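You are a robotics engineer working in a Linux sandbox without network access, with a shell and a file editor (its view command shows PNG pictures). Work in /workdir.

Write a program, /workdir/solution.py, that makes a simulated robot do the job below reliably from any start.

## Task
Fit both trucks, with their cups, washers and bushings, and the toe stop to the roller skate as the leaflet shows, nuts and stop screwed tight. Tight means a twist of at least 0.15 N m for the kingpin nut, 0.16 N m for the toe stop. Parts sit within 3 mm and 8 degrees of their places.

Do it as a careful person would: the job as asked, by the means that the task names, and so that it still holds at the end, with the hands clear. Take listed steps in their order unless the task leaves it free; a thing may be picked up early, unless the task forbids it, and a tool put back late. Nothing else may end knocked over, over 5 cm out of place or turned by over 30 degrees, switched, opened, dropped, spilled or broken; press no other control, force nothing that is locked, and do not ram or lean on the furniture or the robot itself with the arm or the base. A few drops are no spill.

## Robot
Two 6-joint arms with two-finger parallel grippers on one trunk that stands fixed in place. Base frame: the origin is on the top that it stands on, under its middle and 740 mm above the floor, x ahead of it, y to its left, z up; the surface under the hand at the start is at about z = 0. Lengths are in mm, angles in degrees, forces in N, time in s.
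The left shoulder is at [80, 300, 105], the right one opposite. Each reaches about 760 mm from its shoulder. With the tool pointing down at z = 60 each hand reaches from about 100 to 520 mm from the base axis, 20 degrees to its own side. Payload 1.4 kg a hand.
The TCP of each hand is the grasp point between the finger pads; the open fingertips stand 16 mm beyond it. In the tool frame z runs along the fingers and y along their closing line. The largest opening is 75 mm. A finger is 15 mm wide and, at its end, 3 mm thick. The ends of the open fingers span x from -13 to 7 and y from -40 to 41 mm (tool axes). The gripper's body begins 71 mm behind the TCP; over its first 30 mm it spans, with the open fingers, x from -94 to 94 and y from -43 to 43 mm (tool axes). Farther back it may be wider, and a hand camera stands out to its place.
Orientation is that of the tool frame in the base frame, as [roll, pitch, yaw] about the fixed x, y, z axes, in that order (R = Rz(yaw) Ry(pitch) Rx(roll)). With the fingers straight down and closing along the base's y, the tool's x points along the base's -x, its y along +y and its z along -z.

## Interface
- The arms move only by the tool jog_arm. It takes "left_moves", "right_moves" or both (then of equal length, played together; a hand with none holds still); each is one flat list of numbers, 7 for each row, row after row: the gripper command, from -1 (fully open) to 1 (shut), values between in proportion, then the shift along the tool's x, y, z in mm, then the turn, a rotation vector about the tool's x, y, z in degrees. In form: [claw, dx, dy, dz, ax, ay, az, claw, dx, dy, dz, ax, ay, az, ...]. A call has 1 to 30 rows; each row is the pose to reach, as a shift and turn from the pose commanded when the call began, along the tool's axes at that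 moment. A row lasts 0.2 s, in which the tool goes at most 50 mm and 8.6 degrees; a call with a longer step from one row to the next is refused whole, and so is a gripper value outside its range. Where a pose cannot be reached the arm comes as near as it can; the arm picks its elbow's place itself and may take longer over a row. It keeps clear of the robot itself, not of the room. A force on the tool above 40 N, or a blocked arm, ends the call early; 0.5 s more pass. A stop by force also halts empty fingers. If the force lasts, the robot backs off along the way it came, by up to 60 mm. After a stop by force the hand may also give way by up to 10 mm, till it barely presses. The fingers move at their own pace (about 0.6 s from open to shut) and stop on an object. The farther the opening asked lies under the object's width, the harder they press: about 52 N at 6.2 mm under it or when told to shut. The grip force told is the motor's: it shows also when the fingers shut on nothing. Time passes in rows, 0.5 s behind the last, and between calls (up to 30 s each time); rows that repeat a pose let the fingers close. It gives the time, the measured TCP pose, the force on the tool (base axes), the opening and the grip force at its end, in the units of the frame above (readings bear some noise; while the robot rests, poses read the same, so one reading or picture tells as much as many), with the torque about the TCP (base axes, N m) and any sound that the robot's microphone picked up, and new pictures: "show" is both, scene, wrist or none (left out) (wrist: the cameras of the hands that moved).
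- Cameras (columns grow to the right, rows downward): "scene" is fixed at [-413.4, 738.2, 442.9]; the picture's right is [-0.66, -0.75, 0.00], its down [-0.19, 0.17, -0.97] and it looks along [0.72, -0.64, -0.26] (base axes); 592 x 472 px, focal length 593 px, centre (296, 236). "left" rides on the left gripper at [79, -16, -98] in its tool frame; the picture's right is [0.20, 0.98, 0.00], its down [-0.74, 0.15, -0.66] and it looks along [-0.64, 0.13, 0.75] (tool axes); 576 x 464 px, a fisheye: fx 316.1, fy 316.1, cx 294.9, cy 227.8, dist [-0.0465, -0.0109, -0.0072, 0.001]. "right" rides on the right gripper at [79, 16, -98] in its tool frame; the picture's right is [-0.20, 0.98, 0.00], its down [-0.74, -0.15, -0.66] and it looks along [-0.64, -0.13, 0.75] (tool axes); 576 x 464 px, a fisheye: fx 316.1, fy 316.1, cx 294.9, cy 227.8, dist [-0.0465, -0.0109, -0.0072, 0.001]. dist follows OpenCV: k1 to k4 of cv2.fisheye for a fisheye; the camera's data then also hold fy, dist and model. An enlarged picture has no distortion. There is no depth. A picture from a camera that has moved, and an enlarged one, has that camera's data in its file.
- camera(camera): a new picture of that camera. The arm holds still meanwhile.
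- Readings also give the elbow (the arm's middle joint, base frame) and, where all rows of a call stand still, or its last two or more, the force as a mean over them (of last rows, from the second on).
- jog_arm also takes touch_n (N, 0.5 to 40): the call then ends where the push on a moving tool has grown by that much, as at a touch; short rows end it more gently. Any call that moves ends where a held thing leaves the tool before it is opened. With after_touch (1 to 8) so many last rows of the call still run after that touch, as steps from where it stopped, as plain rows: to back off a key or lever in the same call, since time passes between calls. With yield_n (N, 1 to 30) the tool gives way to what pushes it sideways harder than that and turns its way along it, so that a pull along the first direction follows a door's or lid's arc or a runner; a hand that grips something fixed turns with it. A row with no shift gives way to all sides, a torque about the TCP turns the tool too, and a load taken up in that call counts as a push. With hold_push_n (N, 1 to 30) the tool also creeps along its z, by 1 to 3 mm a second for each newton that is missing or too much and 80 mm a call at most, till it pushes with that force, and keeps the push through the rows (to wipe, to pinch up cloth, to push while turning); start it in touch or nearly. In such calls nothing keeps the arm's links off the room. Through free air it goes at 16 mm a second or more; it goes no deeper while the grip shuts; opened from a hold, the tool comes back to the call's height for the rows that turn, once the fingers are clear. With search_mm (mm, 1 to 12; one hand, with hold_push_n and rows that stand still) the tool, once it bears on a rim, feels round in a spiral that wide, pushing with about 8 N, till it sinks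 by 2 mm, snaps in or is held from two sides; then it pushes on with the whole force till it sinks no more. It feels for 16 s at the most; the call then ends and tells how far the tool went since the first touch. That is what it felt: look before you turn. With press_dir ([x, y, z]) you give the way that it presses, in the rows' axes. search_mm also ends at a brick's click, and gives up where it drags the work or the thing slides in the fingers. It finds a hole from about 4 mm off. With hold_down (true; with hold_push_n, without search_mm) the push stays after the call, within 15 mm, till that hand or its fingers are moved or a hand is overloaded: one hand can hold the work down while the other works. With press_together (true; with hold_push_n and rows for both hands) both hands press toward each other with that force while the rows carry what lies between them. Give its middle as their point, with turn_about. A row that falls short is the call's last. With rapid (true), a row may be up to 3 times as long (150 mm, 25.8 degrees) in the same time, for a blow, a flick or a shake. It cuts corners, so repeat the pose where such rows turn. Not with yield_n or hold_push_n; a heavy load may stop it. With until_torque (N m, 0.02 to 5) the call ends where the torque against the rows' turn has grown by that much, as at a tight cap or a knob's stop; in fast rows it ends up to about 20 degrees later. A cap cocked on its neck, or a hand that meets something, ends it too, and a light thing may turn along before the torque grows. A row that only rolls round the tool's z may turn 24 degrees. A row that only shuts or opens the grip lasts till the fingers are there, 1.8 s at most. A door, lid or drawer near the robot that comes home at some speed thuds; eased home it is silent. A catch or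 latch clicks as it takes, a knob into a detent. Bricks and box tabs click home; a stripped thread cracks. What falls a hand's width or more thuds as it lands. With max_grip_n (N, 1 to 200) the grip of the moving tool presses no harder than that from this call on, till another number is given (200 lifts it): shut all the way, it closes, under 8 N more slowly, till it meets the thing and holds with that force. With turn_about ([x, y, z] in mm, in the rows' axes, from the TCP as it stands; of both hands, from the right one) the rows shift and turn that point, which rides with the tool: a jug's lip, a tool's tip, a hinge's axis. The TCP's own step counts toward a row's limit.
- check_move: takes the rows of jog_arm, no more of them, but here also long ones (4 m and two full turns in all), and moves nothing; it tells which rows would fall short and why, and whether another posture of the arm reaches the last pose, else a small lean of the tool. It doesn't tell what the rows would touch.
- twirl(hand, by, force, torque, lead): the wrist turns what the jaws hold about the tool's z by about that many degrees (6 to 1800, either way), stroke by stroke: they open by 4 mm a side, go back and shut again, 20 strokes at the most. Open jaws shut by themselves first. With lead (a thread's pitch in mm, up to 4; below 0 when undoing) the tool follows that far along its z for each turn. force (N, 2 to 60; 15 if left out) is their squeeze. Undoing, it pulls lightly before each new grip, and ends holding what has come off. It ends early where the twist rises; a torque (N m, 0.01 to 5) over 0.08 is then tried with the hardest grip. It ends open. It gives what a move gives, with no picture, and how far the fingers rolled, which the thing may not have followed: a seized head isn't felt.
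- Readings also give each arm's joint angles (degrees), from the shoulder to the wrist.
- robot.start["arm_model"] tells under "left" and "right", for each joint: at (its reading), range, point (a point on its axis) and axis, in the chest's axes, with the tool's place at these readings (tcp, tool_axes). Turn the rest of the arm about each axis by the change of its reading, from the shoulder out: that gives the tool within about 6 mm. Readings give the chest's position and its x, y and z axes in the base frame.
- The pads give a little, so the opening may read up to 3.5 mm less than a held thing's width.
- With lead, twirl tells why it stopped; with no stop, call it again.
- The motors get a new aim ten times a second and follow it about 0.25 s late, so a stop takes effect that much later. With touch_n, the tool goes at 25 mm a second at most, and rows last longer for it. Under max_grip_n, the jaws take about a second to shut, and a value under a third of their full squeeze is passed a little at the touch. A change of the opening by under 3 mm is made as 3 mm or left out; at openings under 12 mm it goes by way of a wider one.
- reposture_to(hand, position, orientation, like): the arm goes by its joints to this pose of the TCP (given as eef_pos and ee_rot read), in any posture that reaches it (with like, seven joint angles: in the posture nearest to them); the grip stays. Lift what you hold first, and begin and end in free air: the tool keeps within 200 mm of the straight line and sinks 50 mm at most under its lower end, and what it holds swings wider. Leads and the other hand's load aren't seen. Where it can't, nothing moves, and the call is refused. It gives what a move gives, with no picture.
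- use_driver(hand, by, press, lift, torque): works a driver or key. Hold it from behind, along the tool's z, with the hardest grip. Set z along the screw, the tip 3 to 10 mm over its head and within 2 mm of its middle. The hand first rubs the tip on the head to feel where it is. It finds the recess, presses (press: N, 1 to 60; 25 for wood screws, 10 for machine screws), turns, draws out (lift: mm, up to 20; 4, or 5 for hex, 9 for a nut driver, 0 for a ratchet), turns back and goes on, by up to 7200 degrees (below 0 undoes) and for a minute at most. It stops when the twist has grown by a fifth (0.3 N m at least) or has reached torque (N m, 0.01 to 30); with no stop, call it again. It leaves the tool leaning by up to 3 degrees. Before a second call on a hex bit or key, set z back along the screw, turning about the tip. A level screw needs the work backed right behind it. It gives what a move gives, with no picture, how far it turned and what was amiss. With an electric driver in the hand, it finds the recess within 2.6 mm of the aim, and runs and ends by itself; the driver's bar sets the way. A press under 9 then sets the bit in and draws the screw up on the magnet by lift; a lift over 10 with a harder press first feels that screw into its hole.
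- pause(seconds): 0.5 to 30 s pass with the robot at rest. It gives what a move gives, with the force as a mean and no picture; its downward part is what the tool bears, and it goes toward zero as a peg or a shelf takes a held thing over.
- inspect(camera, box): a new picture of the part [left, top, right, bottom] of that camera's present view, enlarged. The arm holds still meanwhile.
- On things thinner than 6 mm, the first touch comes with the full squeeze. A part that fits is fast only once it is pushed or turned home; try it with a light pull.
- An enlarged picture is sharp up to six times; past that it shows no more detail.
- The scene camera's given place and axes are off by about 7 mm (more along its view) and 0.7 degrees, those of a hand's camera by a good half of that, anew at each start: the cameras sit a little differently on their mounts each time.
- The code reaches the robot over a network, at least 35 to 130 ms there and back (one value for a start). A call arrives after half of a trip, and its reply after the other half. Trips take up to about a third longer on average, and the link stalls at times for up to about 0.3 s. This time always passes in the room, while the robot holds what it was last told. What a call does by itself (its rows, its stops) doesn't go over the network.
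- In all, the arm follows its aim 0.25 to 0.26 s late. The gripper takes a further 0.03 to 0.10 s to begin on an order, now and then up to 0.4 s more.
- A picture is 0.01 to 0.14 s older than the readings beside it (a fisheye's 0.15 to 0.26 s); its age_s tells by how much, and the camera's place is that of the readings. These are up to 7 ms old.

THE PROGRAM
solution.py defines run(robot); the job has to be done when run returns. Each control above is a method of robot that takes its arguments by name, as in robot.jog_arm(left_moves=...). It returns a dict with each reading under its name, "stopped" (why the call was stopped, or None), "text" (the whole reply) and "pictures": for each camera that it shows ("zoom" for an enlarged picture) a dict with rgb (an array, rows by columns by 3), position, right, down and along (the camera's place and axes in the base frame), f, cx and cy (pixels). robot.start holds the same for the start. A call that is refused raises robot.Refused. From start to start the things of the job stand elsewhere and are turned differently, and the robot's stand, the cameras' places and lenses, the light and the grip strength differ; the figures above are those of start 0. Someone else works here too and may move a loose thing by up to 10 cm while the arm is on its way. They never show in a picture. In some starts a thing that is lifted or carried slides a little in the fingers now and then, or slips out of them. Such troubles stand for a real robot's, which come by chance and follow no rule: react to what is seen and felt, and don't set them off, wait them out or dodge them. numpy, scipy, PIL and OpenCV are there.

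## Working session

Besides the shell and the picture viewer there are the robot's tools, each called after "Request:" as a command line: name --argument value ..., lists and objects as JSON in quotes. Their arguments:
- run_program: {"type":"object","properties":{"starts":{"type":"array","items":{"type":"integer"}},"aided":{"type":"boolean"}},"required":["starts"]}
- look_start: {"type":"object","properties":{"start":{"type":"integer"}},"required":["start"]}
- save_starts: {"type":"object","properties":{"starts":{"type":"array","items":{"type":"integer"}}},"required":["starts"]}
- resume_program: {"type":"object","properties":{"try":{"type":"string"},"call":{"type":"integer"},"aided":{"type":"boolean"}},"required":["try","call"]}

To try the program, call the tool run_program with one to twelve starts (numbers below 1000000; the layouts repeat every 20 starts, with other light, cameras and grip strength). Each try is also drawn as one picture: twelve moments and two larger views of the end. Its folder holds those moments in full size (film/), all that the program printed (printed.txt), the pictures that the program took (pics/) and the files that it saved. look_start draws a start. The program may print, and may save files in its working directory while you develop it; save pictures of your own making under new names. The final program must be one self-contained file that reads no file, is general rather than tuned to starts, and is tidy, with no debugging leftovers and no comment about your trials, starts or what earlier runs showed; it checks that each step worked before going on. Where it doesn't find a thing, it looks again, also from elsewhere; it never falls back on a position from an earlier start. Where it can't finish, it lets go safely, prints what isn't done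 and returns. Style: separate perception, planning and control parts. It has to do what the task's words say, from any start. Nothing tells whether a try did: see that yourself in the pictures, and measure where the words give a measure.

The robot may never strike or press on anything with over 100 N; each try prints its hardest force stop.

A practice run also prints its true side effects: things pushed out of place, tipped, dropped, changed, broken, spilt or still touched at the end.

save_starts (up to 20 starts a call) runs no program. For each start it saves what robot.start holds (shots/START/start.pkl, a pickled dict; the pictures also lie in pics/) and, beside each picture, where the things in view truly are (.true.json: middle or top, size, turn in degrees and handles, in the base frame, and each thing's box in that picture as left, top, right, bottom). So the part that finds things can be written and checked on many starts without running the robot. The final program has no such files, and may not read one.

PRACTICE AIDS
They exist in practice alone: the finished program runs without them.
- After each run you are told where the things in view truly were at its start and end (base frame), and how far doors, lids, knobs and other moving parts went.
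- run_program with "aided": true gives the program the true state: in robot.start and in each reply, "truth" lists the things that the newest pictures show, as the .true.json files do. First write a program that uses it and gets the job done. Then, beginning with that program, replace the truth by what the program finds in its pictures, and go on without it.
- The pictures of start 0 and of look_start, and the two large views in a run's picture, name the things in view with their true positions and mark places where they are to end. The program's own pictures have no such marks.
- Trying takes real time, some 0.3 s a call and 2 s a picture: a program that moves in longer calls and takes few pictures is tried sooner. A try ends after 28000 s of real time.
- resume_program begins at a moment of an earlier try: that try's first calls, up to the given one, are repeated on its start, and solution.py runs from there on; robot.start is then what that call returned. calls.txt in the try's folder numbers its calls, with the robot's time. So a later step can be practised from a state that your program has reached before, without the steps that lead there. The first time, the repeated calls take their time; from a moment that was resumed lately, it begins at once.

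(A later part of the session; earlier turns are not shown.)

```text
truly, at the end (base frame, mm): skate truck middle [369.0, -30.0, 223.0], turned 88.0 degrees; skate truck middle [367.0, -124.0, 223.0], turned -90.0 degrees; kingpin nut middle [368.0, -43.0, 246.0], turned 119.0 degrees; kingpin nut middle [225.0, 50.0, 10.0], turned -88.0 degrees; toe stop middle [325.0, -271.0, 31.0], turned -114.0 degrees; left wheel of the front truck middle [312.0, -134.0, 233.0], turned to -5.4 degrees (shut 0.0, open 360.0); right wheel of the front truck middle [422.0, -135.0, 233.0], turned to -23.7 degrees (shut 0.0, open 360.0); roller skate middle [368.0, -84.0, 132.0], turned -90.0 degrees; skate kit board middle [368.0, -82.0, 21.0], turned -90.0 degrees; right wheel of the rear truck middle [314.0, -17.0, 233.0], turned to -14.4 degrees (shut 0.0, open 360.0); skate leaflet middle [623.0, 190.0, 133.0], turned -90.0 degrees; left wheel of the rear truck middle [424.0, -22.0, 233.0], turned to 0.1 degrees (shut 0.0, open 360.0)
truly, parts that move: right wheel of the front truck turns from 0 (shut) to 360 (open) degrees: -19.9 at the start, -23.7 to -19.9 on the way, -23.7 at the end; left wheel of the front truck turns from 0 (shut) to 360 (open) degrees: -1.8 at the start, -5.4 to -1.8 on the way, -5.4 at the end; left wheel of the rear truck turns from 0 (shut) to 360 (open) degrees: -1.1 at the start, -1.1 to 0.1 on the way, 0.1 at the end; right wheel of the rear truck turns from 0 (shut) to 360 (open) degrees: -17.7 at the start, -20.2 to -14.3 on the way, -14.4 at the end
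The rear nut is down and holds a twist of 0.31 N m.
Fitting the front nut: a nut lies otherwise than it seemed.
Fitting the front nut: no nut is to be found.
Fitting the front nut: no nut is to be found.
Fitting the front nut: no nut is to be found.
Fitting the front nut: no nut is to be found.
Fitting the front nut: no nut is to be found.
Fitting the front nut: no nut is to be found.
Fitting the front nut: no nut is to be found.
Fitting the front nut: no nut is to be found.
Fitting the front nut: no nut is to be found.
Fitting the front nut: no nut is to be found.
Fitting the front nut: no nut is to be found.
Fitting the front nut: no nut is to be found.
Fitting the front nut: no nut is to be found.
Fitting the front nut: no nut is to be found.
Fitting the front nut: no nut is to be found.
Fitting the front nut: no nut is to be found.
Fitting the front nut: no nut is to be found.
Fitting the front nut: no nut is to be found.
Fitting the front nut: no nut is to be found.
Stopping, as the front nut couldn't be fitted.
Not done: front nut, toe stop.

start 311: the program ran to its end; ended at 1316 s after 742 calls; force stops 0; side effects: none; picture: runs/027_start311/film.png
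truly, at the start (base frame, mm): pivot cup middle [202.0, -104.0, 20.0], turned 118.0 degrees; cushion washer middle [223.0, 263.0, 23.0], turned -90.0 degrees; yellow bushing middle [209.0, 28.0, 18.0], turned 140.0 degrees; skate truck middle [393.0, 320.0, 22.0], turned 2.0 degrees; yellow bushing middle [286.0, 374.0, 6.0], turned 22.0 degrees; cushion washer middle [223.0, 318.0, 23.0], turned -90.0 degrees; pivot cup middle [282.0, 164.0, 20.0], turned 135.0 degrees; cushion washer middle [223.0, -227.0, 23.0], turned -90.0 degrees; yellow bushing middle [375.0, -309.0, 18.0], turned 33.0 degrees; skate truck middle [363.0, -227.0, 32.0], turned -90.0 degrees; yellow bushing middle [416.0, -294.0, 18.0], turned 103.0 degrees; cushion washer middle [223.0, -282.0, 23.0], turned -90.0 degrees; kingpin nut middle [226.0, 204.0, 18.0], turned -149.0 degrees; kingpin nut middle [222.0, -37.0, 18.0], turned -31.0 degrees; toe stop middle [270.0, -167.0, 31.0], turned 75.0 degrees; left wheel of the rear truck middle [400.0, 267.0, 40.0], turned to -29.5 degrees (shut 0.0, open 360.0)
truly, at the end (base frame, mm): pivot cup middle [317.0, -47.0, 211.0], turned 134.0 degrees; cushion washer middle [319.0, 57.0, 208.0], turned -58.0 degrees; yellow bushing middle [318.0, 57.0, 215.0], turned 117.0 degrees; skate truck middle [318.0, 70.0, 223.0], turned 88.0 degrees; cushion washer middle [317.0, 57.0, 240.0], turned 156.0 degrees; pivot cup middle [318.0, 93.0, 211.0], turned 163.0 degrees; cushion washer middle [318.0, -11.0, 208.0], turned -138.0 degrees; yellow bushing middle [318.0, -11.0, 215.0], turned 49.0 degrees; skate truck middle [318.0, -23.0, 223.0], turned -92.0 degrees; kingpin nut middle [318.0, 57.0, 246.0], turned -94.0 degrees; kingpin nut middle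 [318.0, -11.0, 246.0], turned 39.0 degrees; toe stop middle [317.0, -83.0, 232.0], turned 148.0 degrees; skate leaflet middle [562.0, 289.0, 133.0], turned -90.0 degrees; right wheel of the rear truck middle [263.0, 83.0, 233.0], turned to -11.9 degrees (shut 0.0, open 360.0); left wheel of the rear truck middle [373.0, 79.0, 233.0], turned to -44.8 degrees (shut 0.0, open 360.0); right wheel of the front truck middle [372.0, -36.0, 233.0], turned to -1.8 degrees (shut 0.0, open 360.0)
truly, parts that move: left wheel of the rear truck turns from 0 (shut) to 360 (open) degrees: -29.5 at the start, -44.8 to -28.6 on the way, -44.8 at the end; right wheel of the front truck turns from 0 (shut) to 360 (open) degrees: -0 at the start, -1.8 to -0 on the way, -1.8 at the end; left wheel of the front truck turns from 0 (shut) to 360 (open) degrees: -0 at the start, -1.8 to -0 on the way, -1.8 at the end; right wheel of the rear truck turns from 0 (shut) to 360 (open) degrees: -6.9 at the start, -12.9 to -6.9 on the way, -11.9 at the end
The rear nut is down and holds a twist of 0.24 N m.
The front nut is down and holds a twist of 0.31 N m.
The toe stop is down and holds a twist of 0.55 N m.
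All parts are fitted and tight.

start 312: the program ran to its end; ended at 1300 s after 774 calls; force stops 0; side effects: none; picture: runs/027_start312/film.png
truly, at the start (base frame, mm): pivot cup middle [245.0, -182.0, 20.0], turned 115.0 degrees; cushion washer middle [273.0, 213.0, 23.0], turned -90.0 degrees; yellow bushing middle [318.0, 256.0, 18.0], turned -166.0 degrees; skate truck middle [427.0, 227.0, 27.0], turned 63.0 degrees; yellow bushing middle [322.0, 130.0, 18.0], turned 35.0 degrees; cushion washer middle [273.0, 268.0, 23.0], turned -90.0 degrees; pivot cup middle [305.0, -224.0, 20.0], turned 18.0 degrees; cushion washer middle [273.0, -277.0, 23.0], turned -90.0 degrees; yellow bushing middle [216.0, -143.0, 10.0], turned 95.0 degrees; skate truck middle [413.0, -277.0, 32.0], turned -90.0 degrees; yellow bushing middle [397.0, -353.0, 18.0], turned 37.0 degrees; cushion washer middle [273.0, -332.0, 23.0], turned -90.0 degrees; kingpin nut middle [274.0, 76.0, 18.0], turned 25.0 degrees; kingpin nut middle [335.0, 201.0, 18.0], turned 8.0 degrees; toe stop middle [266.0, -31.0, 31.0], turned -37.0 degrees; right wheel of the rear truck middle [381.0, 258.0, 39.0], turned to 0.7 degrees (shut 0.0, open 360.0)
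truly, at the end (base frame, mm): pivot cup middle [366.0, -98.0, 211.0], turned 172.0 degrees; cushion washer middle [367.0, 6.0, 208.0], turned -37.0 degrees; yellow bushing middle [367.0, 6.0, 215.0], turned 67.0 degrees; skate truck middle [368.0, 20.0, 223.0], turned 88.0 degrees; cushion washer middle [367.0, 7.0, 240.0], turned -63.0 degrees; pivot cup middle [368.0, 43.0, 211.0], turned 2.0 degrees; cushion washer middle [367.0, -60.0, 208.0], turned -126.0 degrees; skate truck middle [366.0, -75.0, 223.0], turned -92.0 degrees; yellow bushing middle [367.0, -62.0, 215.0], turned 25.0 degrees; kingpin nut middle [367.0, -61.0, 246.0], turned 26.0 degrees; kingpin nut middle [367.0, 7.0, 246.0], turned 77.0 degrees; toe stop middle [367.0, -133.0, 232.0], turned 28.0 degrees; left wheel of the front truck middle [311.0, -83.0, 233.0], turned to -1.2 degrees (shut 0.0, open 360.0); right wheel of the front truck middle [421.0, -87.0, 233.0], turned to -1.2 degrees (shut 0.0, open 360.0); skate leaflet middle [628.0, 259.0, 133.0], turned -91.0 degrees; right wheel of the rear truck middle [313.0, 32.0, 233.0], turned to -4.4 degrees (shut 0.0, open 360.0)
truly, parts that move: right wheel of the rear truck turns from 0 (shut) to 360 (open) degrees: 0.7 at the start, -4.4 to 5.8 on the way, -4.4 at the end; left wheel of the front truck turns from 0 (shut) to 360 (open) degrees: -0 at the start, -1.2 to 0.1 on the way, -1.2 at the end; right wheel of the front truck turns from 0 (shut) to 360 (open) degrees: -0 at the start, -1.2 to 0.1 on the way, -1.2 at the end; left wheel of the rear truck turns from 0 (shut) to 360 (open) degrees: -9.3 at the start, -10 to -9.3 on the way, -10 at the end
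Fitting the front lower bushing: a bushing was moved.
The rear nut is down and holds a twist of 0.31 N m.
Fitting the front nut: the left arm was stopped: stopped in row 3 (left hand): the held thing left the tool; the commanded pose is now the measured one.
Fitting the front nut: a nut was moved.
Fitting the front nut: the front nut couldn't be turned: stopped in row 2 (right hand): the held thing left the tool; the commanded pose is now the measured one.
The front nut is down and holds a twist of 0.26 N m.
Fitting the toe stop: the toe stop couldn't be turned: stopped in row 16 (right hand): the held thing left the tool; the commanded pose is now the measured one.
The toe stop is down and holds a twist of 0.49 N m.
All parts are fitted and tight.

start 313: the program ran to its end; ended at 1351 s after 783 calls; force stops 0; side effects: none; picture: runs/027_start313/film.png
truly, at the start (base frame, mm): pivot cup middle [247.0, 325.0, 7.0], turned 175.0 degrees; cushion washer middle [273.0, 213.0, 23.0], turned -90.0 degrees; yellow bushing middle [248.0, 138.0, 18.0], turned -4.0 degrees; skate truck middle [413.0, 203.0, 32.0], turned 90.0 degrees; yellow bushing middle [321.0, 268.0, 18.0], turned -90.0 degrees; cushion washer middle [273.0, 268.0, 23.0], turned -90.0 degrees; pivot cup middle [230.0, -332.0, 8.0], turned -117.0 degrees; cushion washer middle [273.0, -277.0, 23.0], turned -90.0 degrees; yellow bushing middle [487.0, -346.0, 18.0], turned 21.0 degrees; skate truck middle [413.0, -277.0, 32.0], turned -90.0 degrees; yellow bushing middle [229.0, -134.0, 11.0], turned -98.0 degrees; cushion washer middle [273.0, -332.0, 23.0], turned -90.0 degrees; kingpin nut middle [258.0, -4.0, 18.0], turned 93.0 degrees; kingpin nut middle [294.0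, 125.0, 18.0], turned 65.0 degrees; toe stop middle [425.0, -353.0, 31.0], turned -114.0 degrees; left wheel of the front truck middle [358.0, -288.0, 42.0], turned to -0.0 degrees (shut 0.0, open 360.0)
truly, at the end (base frame, mm): pivot cup middle [368.0, 43.0, 211.0], turned 3.0 degrees; cushion washer middle [368.0, -61.0, 240.0], turned -56.0 degrees; yellow bushing middle [368.0, 7.0, 215.0], turned -86.0 degrees; skate truck middle [368.0, 20.0, 223.0], turned 88.0 degrees; yellow bushing middle [367.0, -61.0, 215.0], turned -79.0 degrees; cushion washer middle [368.0, 7.0, 208.0], turned -56.0 degrees; pivot cup middle [367.0, -97.0, 211.0], turned -154.0 degrees; cushion washer middle [369.0, 7.0, 240.0], turned 17.0 degrees; yellow bushing middle [368.0, 7.0, 232.0], turned 143.0 degrees; skate truck middle [367.0, -74.0, 223.0], turned -93.0 degrees; yellow bushing middle [368.0, -61.0, 232.0], turned -8.0 degrees; cushion washer middle [368.0, -60.0, 208.0], turned -110.0 degrees; kingpin nut middle [368.0, -61.0, 246.0], turned 126.0 degrees; kingpin nut middle [368.0, 7.0, 246.0], turned 20.0 degrees; toe stop middle [367.0, -133.0, 232.0], turned -99.0 degrees; left wheel of the front truck middle [312.0, -82.0, 233.0], turned to -1.1 degrees (shut 0.0, open 360.0)
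truly, parts that move: left wheel of the front truck turns from 0 (shut) to 360 (open) degrees: -0 at the start, -1.1 to -0 on the way, -1.1 at the end; right wheel of the rear truck turns from 0 (shut) to 360 (open) degrees: -0 at the start, -0.1 to 0.3 on the way, 0.2 at the end; right wheel of the front truck turns from 0 (shut) to 360 (open) degrees: -0 at the start, -1.1 to -0 on the way, -1.1 at the end; left wheel of the rear truck turns from 0 (shut) to 360 (open) degrees: -0 at the start, -0.1 to 0.3 on the way, 0.2 at the end
Fitting the front lower bushing: a bushing was moved.
Fitting the front lower bushing: a bushing was moved.
Fitting the rear upper bushing: a bushing was moved.
The rear nut is down and holds a twist of 0.50 N m.
The front nut is down and holds a twist of 0.30 N m.
The toe stop is down and holds a twist of 0.88 N m.
All parts are fitted and tight.

start 316: the program ran to its end; ended at 1143 s after 1033 calls; force stops 1, the hardest at 40 N; side effects: none; picture: runs/027_start316/film.png
truly, at the start (base frame, mm): cushion washer middle [223.0, 263.0, 23.0], turned -90.0 degrees; yellow bushing middle [204.0, 30.0, 18.0], turned -26.0 degrees; skate truck middle [402.0, 307.0, 26.0], turned -143.0 degrees; yellow bushing middle [275.0, 300.0, 18.0], turned 11.0 degrees; cushion washer middle [223.0, 318.0, 23.0], turned -90.0 degrees; pivot cup middle [270.0, -191.0, 20.0], turned -39.0 degrees; cushion washer middle [223.0, -227.0, 23.0], turned -90.0 degrees; yellow bushing middle [387.0, -323.0, 11.0], turned 114.0 degrees; skate truck middle [491.0, -267.0, 14.0], turned 180.0 degrees; yellow bushing middle [281.0, -137.0, 18.0], turned -14.0 degrees; cushion washer middle [223.0, -282.0, 23.0], turned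 -90.0 degrees; kingpin nut middle [266.0, 191.0, 18.0], turned -42.0 degrees; toe stop middle [210.0, -102.0, 31.0], turned 114.0 degrees; right wheel of the rear truck middle [431.0, 259.0, 39.0], turned to -7.9 degrees (shut 0.0, open 360.0); left wheel of the rear truck middle [365.0, 347.0, 39.0], turned to -7.9 degrees (shut 0.0, open 360.0); right wheel of the front truck middle [485.0, -322.0, 27.0], turned to -10.8 degrees (shut 0.0, open 360.0)
truly, at the end (base frame, mm): pivot cup middle [318.0, 93.0, 211.0], turned -18.0 degrees; cushion washer middle [223.0, 263.0, 23.0], turned -90.0 degrees; yellow bushing middle [204.0, 30.0, 18.0], turned -26.0 degrees; skate truck middle [402.0, 307.0, 26.0], turned -143.0 degrees; yellow bushing middle [275.0, 300.0, 18.0], turned 11.0 degrees; cushion washer middle [223.0, 318.0, 23.0], turned -90.0 degrees; pivot cup middle [319.0, -48.0, 212.0], turned -95.0 degrees; cushion washer middle [223.0, -227.0, 23.0], turned -90.0 degrees; yellow bushing middle [387.0, -323.0, 11.0], turned 114.0 degrees; skate truck middle [491.0, -267.0, 14.0], turned 180.0 degrees; yellow bushing middle [281.0, -137.0, 18.0], turned -14.0 degrees; cushion washer middle [223.0, -282.0, 23.0], turned -90.0 degrees; kingpin nut middle [266.0, 191.0, 18.0], turned -42.0 degrees; toe stop middle [210.0, -102.0, 31.0], turned 114.0 degrees; left wheel of the rear truck middle [365.0, 347.0, 39.0], turned to -7.9 degrees (shut 0.0, open 360.0); right wheel of the rear truck middle [431.0, 259.0, 39.0], turned to -7.9 degrees (shut 0.0, open 360.0)
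truly, parts that move: right wheel of the rear truck turns from 0 (shut) to 360 (open) degrees: -7.9 at the start, -7.9 to -7.9 on the way, -7.9 at the end; left wheel of the rear truck turns from 0 (shut) to 360 (open) degrees: -7.9 at the start, -7.9 to -7.9 on the way, -7.9 at the end; right wheel of the front truck turns from 0 (shut) to 360 (open) degrees: -10.8 at the start, -10.8 to -10.8 on the way, -10.8 at the end; left wheel of the front truck turns from 0 (shut) to 360 (open) degrees: -107.4 at the start, -107.4 to -107.4 on the way, -107.4 at the end
Fitting the front cup: the right arm was stopped: stopped in row 1 (right hand): the force on the tool passed its limit at 40 N (the readings are from after the stop); the commanded pose is now the measured one.
Fitting the front cup: a cup lies otherwise than it seemed.
Fitting the front cup: a cup lies otherwise than it seemed.
Fitting the front cup: a cup lies otherwise than it seemed.
Fitting the front cup: a cup lies otherwise than it seemed.
Fitting the front cup: a cup was moved.
Fitting the front cup: a cup lay where it can't be gripped.
Fitting the front cup: a cup lay where it can't be gripped.
Fitting the front cup: a cup lay where it can't be gripped.
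Fitting the front cup: a cup lay where it can't be gripped.
Fitting the front cup: no cup is to be found.
Fitting the front cup: a cup lay where it can't be gripped.
Fitting the front cup: a cup lay where it can't be gripped.
Fitting the front cup: a cup lay where it can't be gripped.
Fitting the front cup: a cup was moved.
Fitting the front cup: a cup lay where it can't be gripped.
Fitting the front cup: a cup was moved.
Fitting the front cup: a cup lay where it can't be gripped.
Fitting the front cup: a cup lay where it can't be gripped.
Fitting the front cup: no cup is to be found.
Stopping, as the front cup couldn't be fitted.
Not done: front cup, rear lower washer, front lower washer, rear lower bushing, front lower bushing, rear truck, front truck, rear upper bushing, front upper bushing, rear upper washer, front upper washer, rear nut, front nut, toe stop.

start 334: the program ran to its end; ended at 1228 s after 732 calls; force stops 0; side effects: none; picture: runs/027_start334/film.png
truly, at the start (base frame, mm): cushion washer middle [273.0, 163.0, 23.0], turned -90.0 degrees; yellow bushing middle [280.0, -55.0, 18.0], turned 29.0 degrees; skate truck middle [442.0, 205.0, 26.0], turned 88.0 degrees; yellow bushing middle [338.0, 265.0, 10.0], turned 166.0 degrees; cushion washer middle [273.0, 218.0, 23.0], turned -90.0 degrees; pivot cup middle [284.0, -119.0, 20.0], turned -22.0 degrees; cushion washer middle [273.0, -327.0, 23.0], turned -90.0 degrees; yellow bushing middle [384.0, -411.0, 18.0], turned 114.0 degrees; skate truck middle [451.0, -337.0, 26.0], turned -10.0 degrees; yellow bushing middle [218.0, -301.0, 10.0], turned 78.0 degrees; cushion washer middle [273.0, -382.0, 23.0], turned -90.0 degrees; kingpin nut middle [224.0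, -189.0, 10.0], turned 89.0 degrees; kingpin nut middle [268.0, 98.0, 18.0], turned -90.0 degrees; toe stop middle [273.0, -257.0, 35.0], turned -90.0 degrees; right wheel of the front truck middle [466.0, -284.0, 39.0], turned to -7.4 degrees (shut 0.0, open 360.0); right wheel of the rear truck middle [387.0, 212.0, 39.0], turned to -8.3 degrees (shut 0.0, open 360.0)
truly, at the end (base frame, mm): pivot cup middle [368.0, -7.0, 211.0], turned -153.0 degrees; skate truck middle [368.0, -29.0, 223.0], turned 88.0 degrees; cushion washer middle [367.0, -110.0, 240.0], turned -60.0 degrees; pivot cup middle [367.0, -147.0, 211.0], turned -9.0 degrees; cushion washer middle [368.0, -110.0, 208.0], turned 18.0 degrees; yellow bushing middle [367.0, -110.0, 215.0], turned -144.0 degrees; skate truck middle [367.0, -123.0, 223.0], turned -92.0 degrees; yellow bushing middle [368.0, -111.0, 232.0], turned 121.0 degrees; kingpin nut middle [367.0, -111.0, 246.0], turned -136.0 degrees; toe stop middle [367.0, -183.0, 232.0], turned -113.0 degrees; left wheel of the front truck middle [312.0, -132.0, 233.0], turned to -21.0 degrees (shut 0.0, open 360.0); right wheel of the front truck middle [422.0, -136.0, 233.0], turned to -14.0 degrees (shut 0.0, open 360.0); roller skate middle [368.0, -84.0, 132.0], turned -90.0 degrees; skate kit board middle [368.0, -82.0, 21.0], turned -90.0 degrees; skate leaflet middle [626.0, 184.0, 133.0], turned -90.0 degrees; left wheel of the rear truck middle [423.0, -20.0, 233.0], turned to -34.6 degrees (shut 0.0, open 360.0)
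truly, parts that move: right wheel of the front truck turns from 0 (shut) to 360 (open) degrees: -7.4 at the start, -14 to -7.4 on the way, -14 at the end; right wheel of the rear truck turns from 0 (shut) to 360 (open) degrees: -8.3 at the start, -8.4 to -4.7 on the way, -5.2 at the end; left wheel of the front truck turns from 0 (shut) to 360 (open) degrees: -7.4 at the start, -21 to -3 on the way, -21 at the end; left wheel of the rear truck turns from 0 (shut) to 360 (open) degrees: -34.8 at the start, -34.8 to -34.6 on the way, -34.6 at the end
Fitting the rear nut: a nut was moved.
The rear nut is down and holds a twist of 0.26 N m.
The front nut is down and holds a twist of 0.40 N m.
The toe stop is down and holds a twist of 0.60 N m.
All parts are fitted and tight.

start 335: the program ran to its end; ended at 1332 s after 790 calls; force stops 0; side effects: none; picture: runs/027_start335/film.png
truly, at the start (base frame, mm): cushion washer middle [223.0, 213.0, 23.0], turned -90.0 degrees; yellow bushing middle [170.0, 305.0, 10.0], turned 69.0 degrees; skate truck middle [403.0, 283.0, 26.0], turned -108.0 degrees; yellow bushing middle [268.0, 135.0, 18.0], turned -12.0 degrees; cushion washer middle [223.0, 268.0, 23.0], turned -90.0 degrees; pivot cup middle [295.0, -289.0, 20.0], turned 53.0 degrees; cushion washer middle [223.0, -277.0, 23.0], turned -90.0 degrees; yellow bushing middle [266.0, -174.0, 18.0], turned 147.0 degrees; skate truck middle [366.0, -341.0, 26.0], turned -87.0 degrees; yellow bushing middle [265.0, -218.0, 18.0], turned -44.0 degrees; cushion washer middle [223.0, -332.0, 23.0], turned -90.0 degrees; kingpin nut middle [199.0, -27.0, 18.0], turned 89.0 degrees; toe stop middle [124.0, -198.0, 19.0], turned -170.0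 degrees; left wheel of the rear truck middle [349.0, 296.0, 39.0], turned to -10.7 degrees (shut 0.0, open 360.0); right wheel of the front truck middle [421.0, -344.0, 39.0], turned to -1.0 degrees (shut 0.0, open 360.0); right wheel of the rear truck middle [453.0, 261.0, 39.0], turned to -10.7 degrees (shut 0.0, open 360.0)
truly, at the end (base frame, mm): pivot cup middle [318.0, 44.0, 211.0], turned 86.0 degrees; yellow bushing middle [317.0, -60.0, 232.0], turned 135.0 degrees; skate truck middle [317.0, 21.0, 223.0], turned 86.0 degrees; cushion washer middle [317.0, 7.0, 240.0], turned 88.0 degrees; pivot cup middle [316.0, -97.0, 211.0], turned 127.0 degrees; cushion washer middle [317.0, -61.0, 240.0], turned 6.0 degrees; yellow bushing middle [318.0, -60.0, 215.0], turned 112.0 degrees; skate truck middle [316.0, -73.0, 223.0], turned -92.0 degrees; yellow bushing middle [317.0, 7.0, 232.0], turned -115.0 degrees; cushion washer middle [316.0, -61.0, 208.0], turned -102.0 degrees; kingpin nut middle [318.0, 7.0, 246.0], turned 107.0 degrees; kingpin nut middle [317.0, -61.0, 246.0], turned 121.0 degrees; toe stop middle [316.0, -133.0, 232.0], turned -6.0 degrees; skate leaflet middle [573.0, 240.0, 133.0], turned -89.0 degrees; right wheel of the front truck middle [371.0, -86.0, 233.0], turned to -12.0 degrees (shut 0.0, open 360.0); left wheel of the front truck middle [261.0, -82.0, 233.0], turned to -2.2 degrees (shut 0.0, open 360.0)
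truly, parts that move: left wheel of the rear truck turns from 0 (shut) to 360 (open) degrees: -10.7 at the start, -12.7 to -10.7 on the way, -12.6 at the end; right wheel of the front truck turns from 0 (shut) to 360 (open) degrees: -1 at the start, -12 to -0.3 on the way, -12 at the end; right wheel of the rear truck turns from 0 (shut) to 360 (open) degrees: -10.7 at the start, -12.3 to -10.6 on the way, -12.3 at the end; left wheel of the front truck turns from 0 (shut) to 360 (open) degrees: -1 at the start, -2.2 to -0.3 on the way, -2.2 at the end
Fitting the rear cup: the left arm was stopped: stopped in row 4 (left hand): the held thing left the tool; the commanded pose is now the measured one.
The rear nut is down and holds a twist of 0.25 N m.
The front nut is down and holds a twist of 0.35 N m.
Fitting the toe stop: a toe stop lies otherwise than it seemed.
The toe stop is down and holds a twist of 0.35 N m.
All parts are fitted and tight.

start 338: the program ran to its end; ended at 1536 s after 938 calls; force stops 0; side effects: none; picture: runs/027_start338/film.png
truly, at the start (base frame, mm): pivot cup middle [167.0, -113.0, 7.0], turned 91.0 degrees; cushion washer middle [223.0, 163.0, 23.0], turned -90.0 degrees; yellow bushing middle [271.0, 81.0, 18.0], turned 124.0 degrees; skate truck middle [377.0, 243.0, 22.0], turned -1.0 degrees; yellow bushing middle [270.0, 199.0, 18.0], turned -134.0 degrees; cushion washer middle [223.0, 218.0, 23.0], turned -90.0 degrees; pivot cup middle [228.0, -85.0, 20.0], turned -175.0 degrees; cushion washer middle [223.0, -327.0, 23.0], turned -90.0 degrees; yellow bushing middle [178.0, -341.0, 11.0], turned 155.0 degrees; skate truck middle [414.0, -438.0, 21.0], turned 139.0 degrees; yellow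 bushing middle [366.0, -338.0, 20.0], turned -70.0 degrees; cushion washer middle [223.0, -382.0, 23.0], turned -90.0 degrees; kingpin nut middle [212.0, -193.0, 18.0], turned 68.0 degrees; kingpin nut middle [196.0, 74.0, 18.0], turned 19.0 degrees; toe stop middle [276.0, -331.0, 31.0], turned 44.0 degrees; right wheel of the rear truck middle [387.0, 299.0, 28.0], turned to -4.3 degrees (shut 0.0, open 360.0)
truly, at the end (base frame, mm): pivot cup middle [318.0, -7.0, 211.0], turned -168.0 degrees; yellow bushing middle [318.0, -43.0, 232.0], turned 149.0 degrees; skate truck middle [318.0, -30.0, 223.0], turned 89.0 degrees; yellow bushing middle [318.0, -43.0, 215.0], turned 135.0 degrees; pivot cup middle [317.0, -147.0, 211.0], turned 75.0 degrees; cushion washer middle [317.0, -111.0, 240.0], turned -118.0 degrees; yellow bushing middle [318.0, -111.0, 232.0], turned 124.0 degrees; skate truck middle [317.0, -124.0, 223.0], turned -92.0 degrees; yellow bushing middle [318.0, -111.0, 215.0], turned -124.0 degrees; cushion washer middle [317.0, -111.0, 208.0], turned 32.0 degrees; kingpin nut middle [317.0, -111.0, 246.0], turned 14.0 degrees; kingpin nut middle [318.0, -43.0, 246.0], turned 107.0 degrees; toe stop middle [317.0, -183.0, 232.0], turned 44.0 degrees; right wheel of the front truck middle [371.0, -137.0, 233.0], turned to -9.8 degrees (shut 0.0, open 360.0); left wheel of the front truck middle [261.0, -133.0, 233.0], turned to -14.3 degrees (shut 0.0, open 360.0); roller skate middle [318.0, -84.0, 132.0], turned -90.0 degrees
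truly, parts that move: right wheel of the rear truck turns from 0 (shut) to 360 (open) degrees: -4.3 at the start, -8.3 to -3.9 on the way, -8.1 at the end; left wheel of the front truck turns from 0 (shut) to 360 (open) degrees: -29.6 at the start, -29.7 to -12.9 on the way, -14.3 at the end; right wheel of the front truck turns from 0 (shut) to 360 (open) degrees: -11.6 at the start, -11.6 to -9.1 on the way, -9.8 at the end; left wheel of the rear truck turns from 0 (shut) to 360 (open) degrees: -25.5 at the start, -30.5 to -25.1 on the way, -25.2 at the end
Fitting the rear cup: the left arm was stopped: stopped in row 3 (left hand): the held thing left the tool; the commanded pose is now the measured one.
Fitting the front cup: the right arm was stopped: stopped in row 5 (right hand): the held thing left the tool; the commanded pose is now the measured one.
Fitting the front cup: something is in the way of a cup.
Fitting the front truck: a truck lies otherwise than it seemed.
Fitting the front upper bushing: a bushing lay where it can't be gripped.
The rear nut is down and holds a twist of 0.47 N m.
The front nut is down and holds a twist of 0.52 N m.
The toe stop is down and holds a twist of 0.66 N m.
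All parts are fitted and tight.

start 340: the program ran to its end; ended at 1725 s after 1001 calls; force stops 0; side effects: none; picture: runs/027_start340/film.png
truly, at the start (base frame, mm): pivot cup middle [199.0, -3.0, 20.0], turned 143.0 degrees; cushion washer middle [223.0, 263.0, 23.0], turned -90.0 degrees; yellow bushing middle [180.0, 357.0, 6.0], turned -21.0 degrees; skate truck middle [394.0, 330.0, 26.0], turned -112.0 degrees; yellow bushing middle [227.0, 88.0, 18.0], turned 8.0 degrees; cushion washer middle [223.0, 318.0, 23.0], turned -90.0 degrees; pivot cup middle [263.0, -193.0, 20.0], turned 8.0 degrees; cushion washer middle [223.0, -227.0, 23.0], turned -90.0 degrees; yellow bushing middle [177.0, -79.0, 11.0], turned -91.0 degrees; skate truck middle [400.0, -317.0, 21.0], turned 60.0 degrees; yellow bushing middle [289.0, -229.0, 18.0], turned -14.0 degrees; cushion washer middle [223.0, -282.0, 23.0], turned -90.0 degrees; kingpin nut middle [219.0, 221.0, 18.0], turned 142.0 degrees; kingpin nut middle [179.0, 272.0, 11.0], turned -116.0 degrees; toe stop middle [183.0, -171.0, 19.0], turned -94.0 degrees; right wheel of the rear truck middle [443.0, 304.0, 39.0], turned to -8.9 degrees (shut 0.0, open 360.0)
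truly, at the end (base frame, mm): pivot cup middle [317.0, -47.0, 211.0], turned 88.0 degrees; cushion washer middle [319.0, 56.0, 208.0], turned -177.0 degrees; skate truck middle [318.0, 69.0, 223.0], turned 88.0 degrees; yellow bushing middle [318.0, 57.0, 215.0], turned -41.0 degrees; cushion washer middle [318.0, 57.0, 240.0], turned -94.0 degrees; pivot cup middle [319.0, 92.0, 211.0], turned -66.0 degrees; cushion washer middle [317.0, -12.0, 208.0], turned -66.0 degrees; skate truck middle [318.0, -25.0, 223.0], turned -94.0 degrees; yellow bushing middle [318.0, -12.0, 215.0], turned -31.0 degrees; kingpin nut middle [319.0, 56.0, 246.0], turned 19.0 degrees; kingpin nut middle [318.0, -12.0, 246.0], turned -87.0 degrees; toe stop middle [318.0, -84.0, 232.0], turned -10.0 degrees; skate leaflet middle [565.0, 288.0, 133.0], turned -89.0 degrees; right wheel of the rear truck middle [264.0, 82.0, 233.0], turned to 129.4 degrees (shut 0.0, open 360.0); left wheel of the rear truck middle [374.0, 78.0, 233.0], turned to -9.4 degrees (shut 0.0, open 360.0); right wheel of the front truck middle [372.0, -40.0, 233.0], turned to -21.7 degrees (shut 0.0, open 360.0)
truly, parts that move: right wheel of the rear truck turns from 0 (shut) to 360 (open) degrees: -8.9 at the start, -8.9 to 129.4 on the way, 129.4 at the end; right wheel of the front truck turns from 0 (shut) to 360 (open) degrees: -16 at the start, -21.7 to -12.3 on the way, -21.7 at the end; left wheel of the rear truck turns from 0 (shut) to 360 (open) degrees: -8.9 at the start, -9.4 to -8.9 on the way, -9.4 at the end; left wheel of the front truck turns from 0 (shut) to 360 (open) degrees: -38.6 at the start, -52.2 to -38.6 on the way, -52.2 at the end
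Fitting the front cup: a cup lies otherwise than it seemed.
Fitting the front cup: the right hand doesn't hold the part as it should.
Fitting the front cup: the right hand doesn't hold the part as it should.
Fitting the front cup: a cup was moved.
Fitting the rear upper bushing: the rear upper bushing doesn't go on.
The rear nut is down and holds a twist of 0.46 N m.
Fitting the front nut: the right hand doesn't hold the part as it should.
Fitting the front nut: the right hand doesn't hold the part as it should.
Fitting the front nut: the right hand doesn't hold the part as it should.
Fitting the front nut: something is in the way of a nut.
Fitting the front nut: a nut lies otherwise than it seemed.
The front nut is down and holds a twist of 0.34 N m.
The toe stop is down and holds a twist of 0.46 N m.
All parts are fitted and tight.
```

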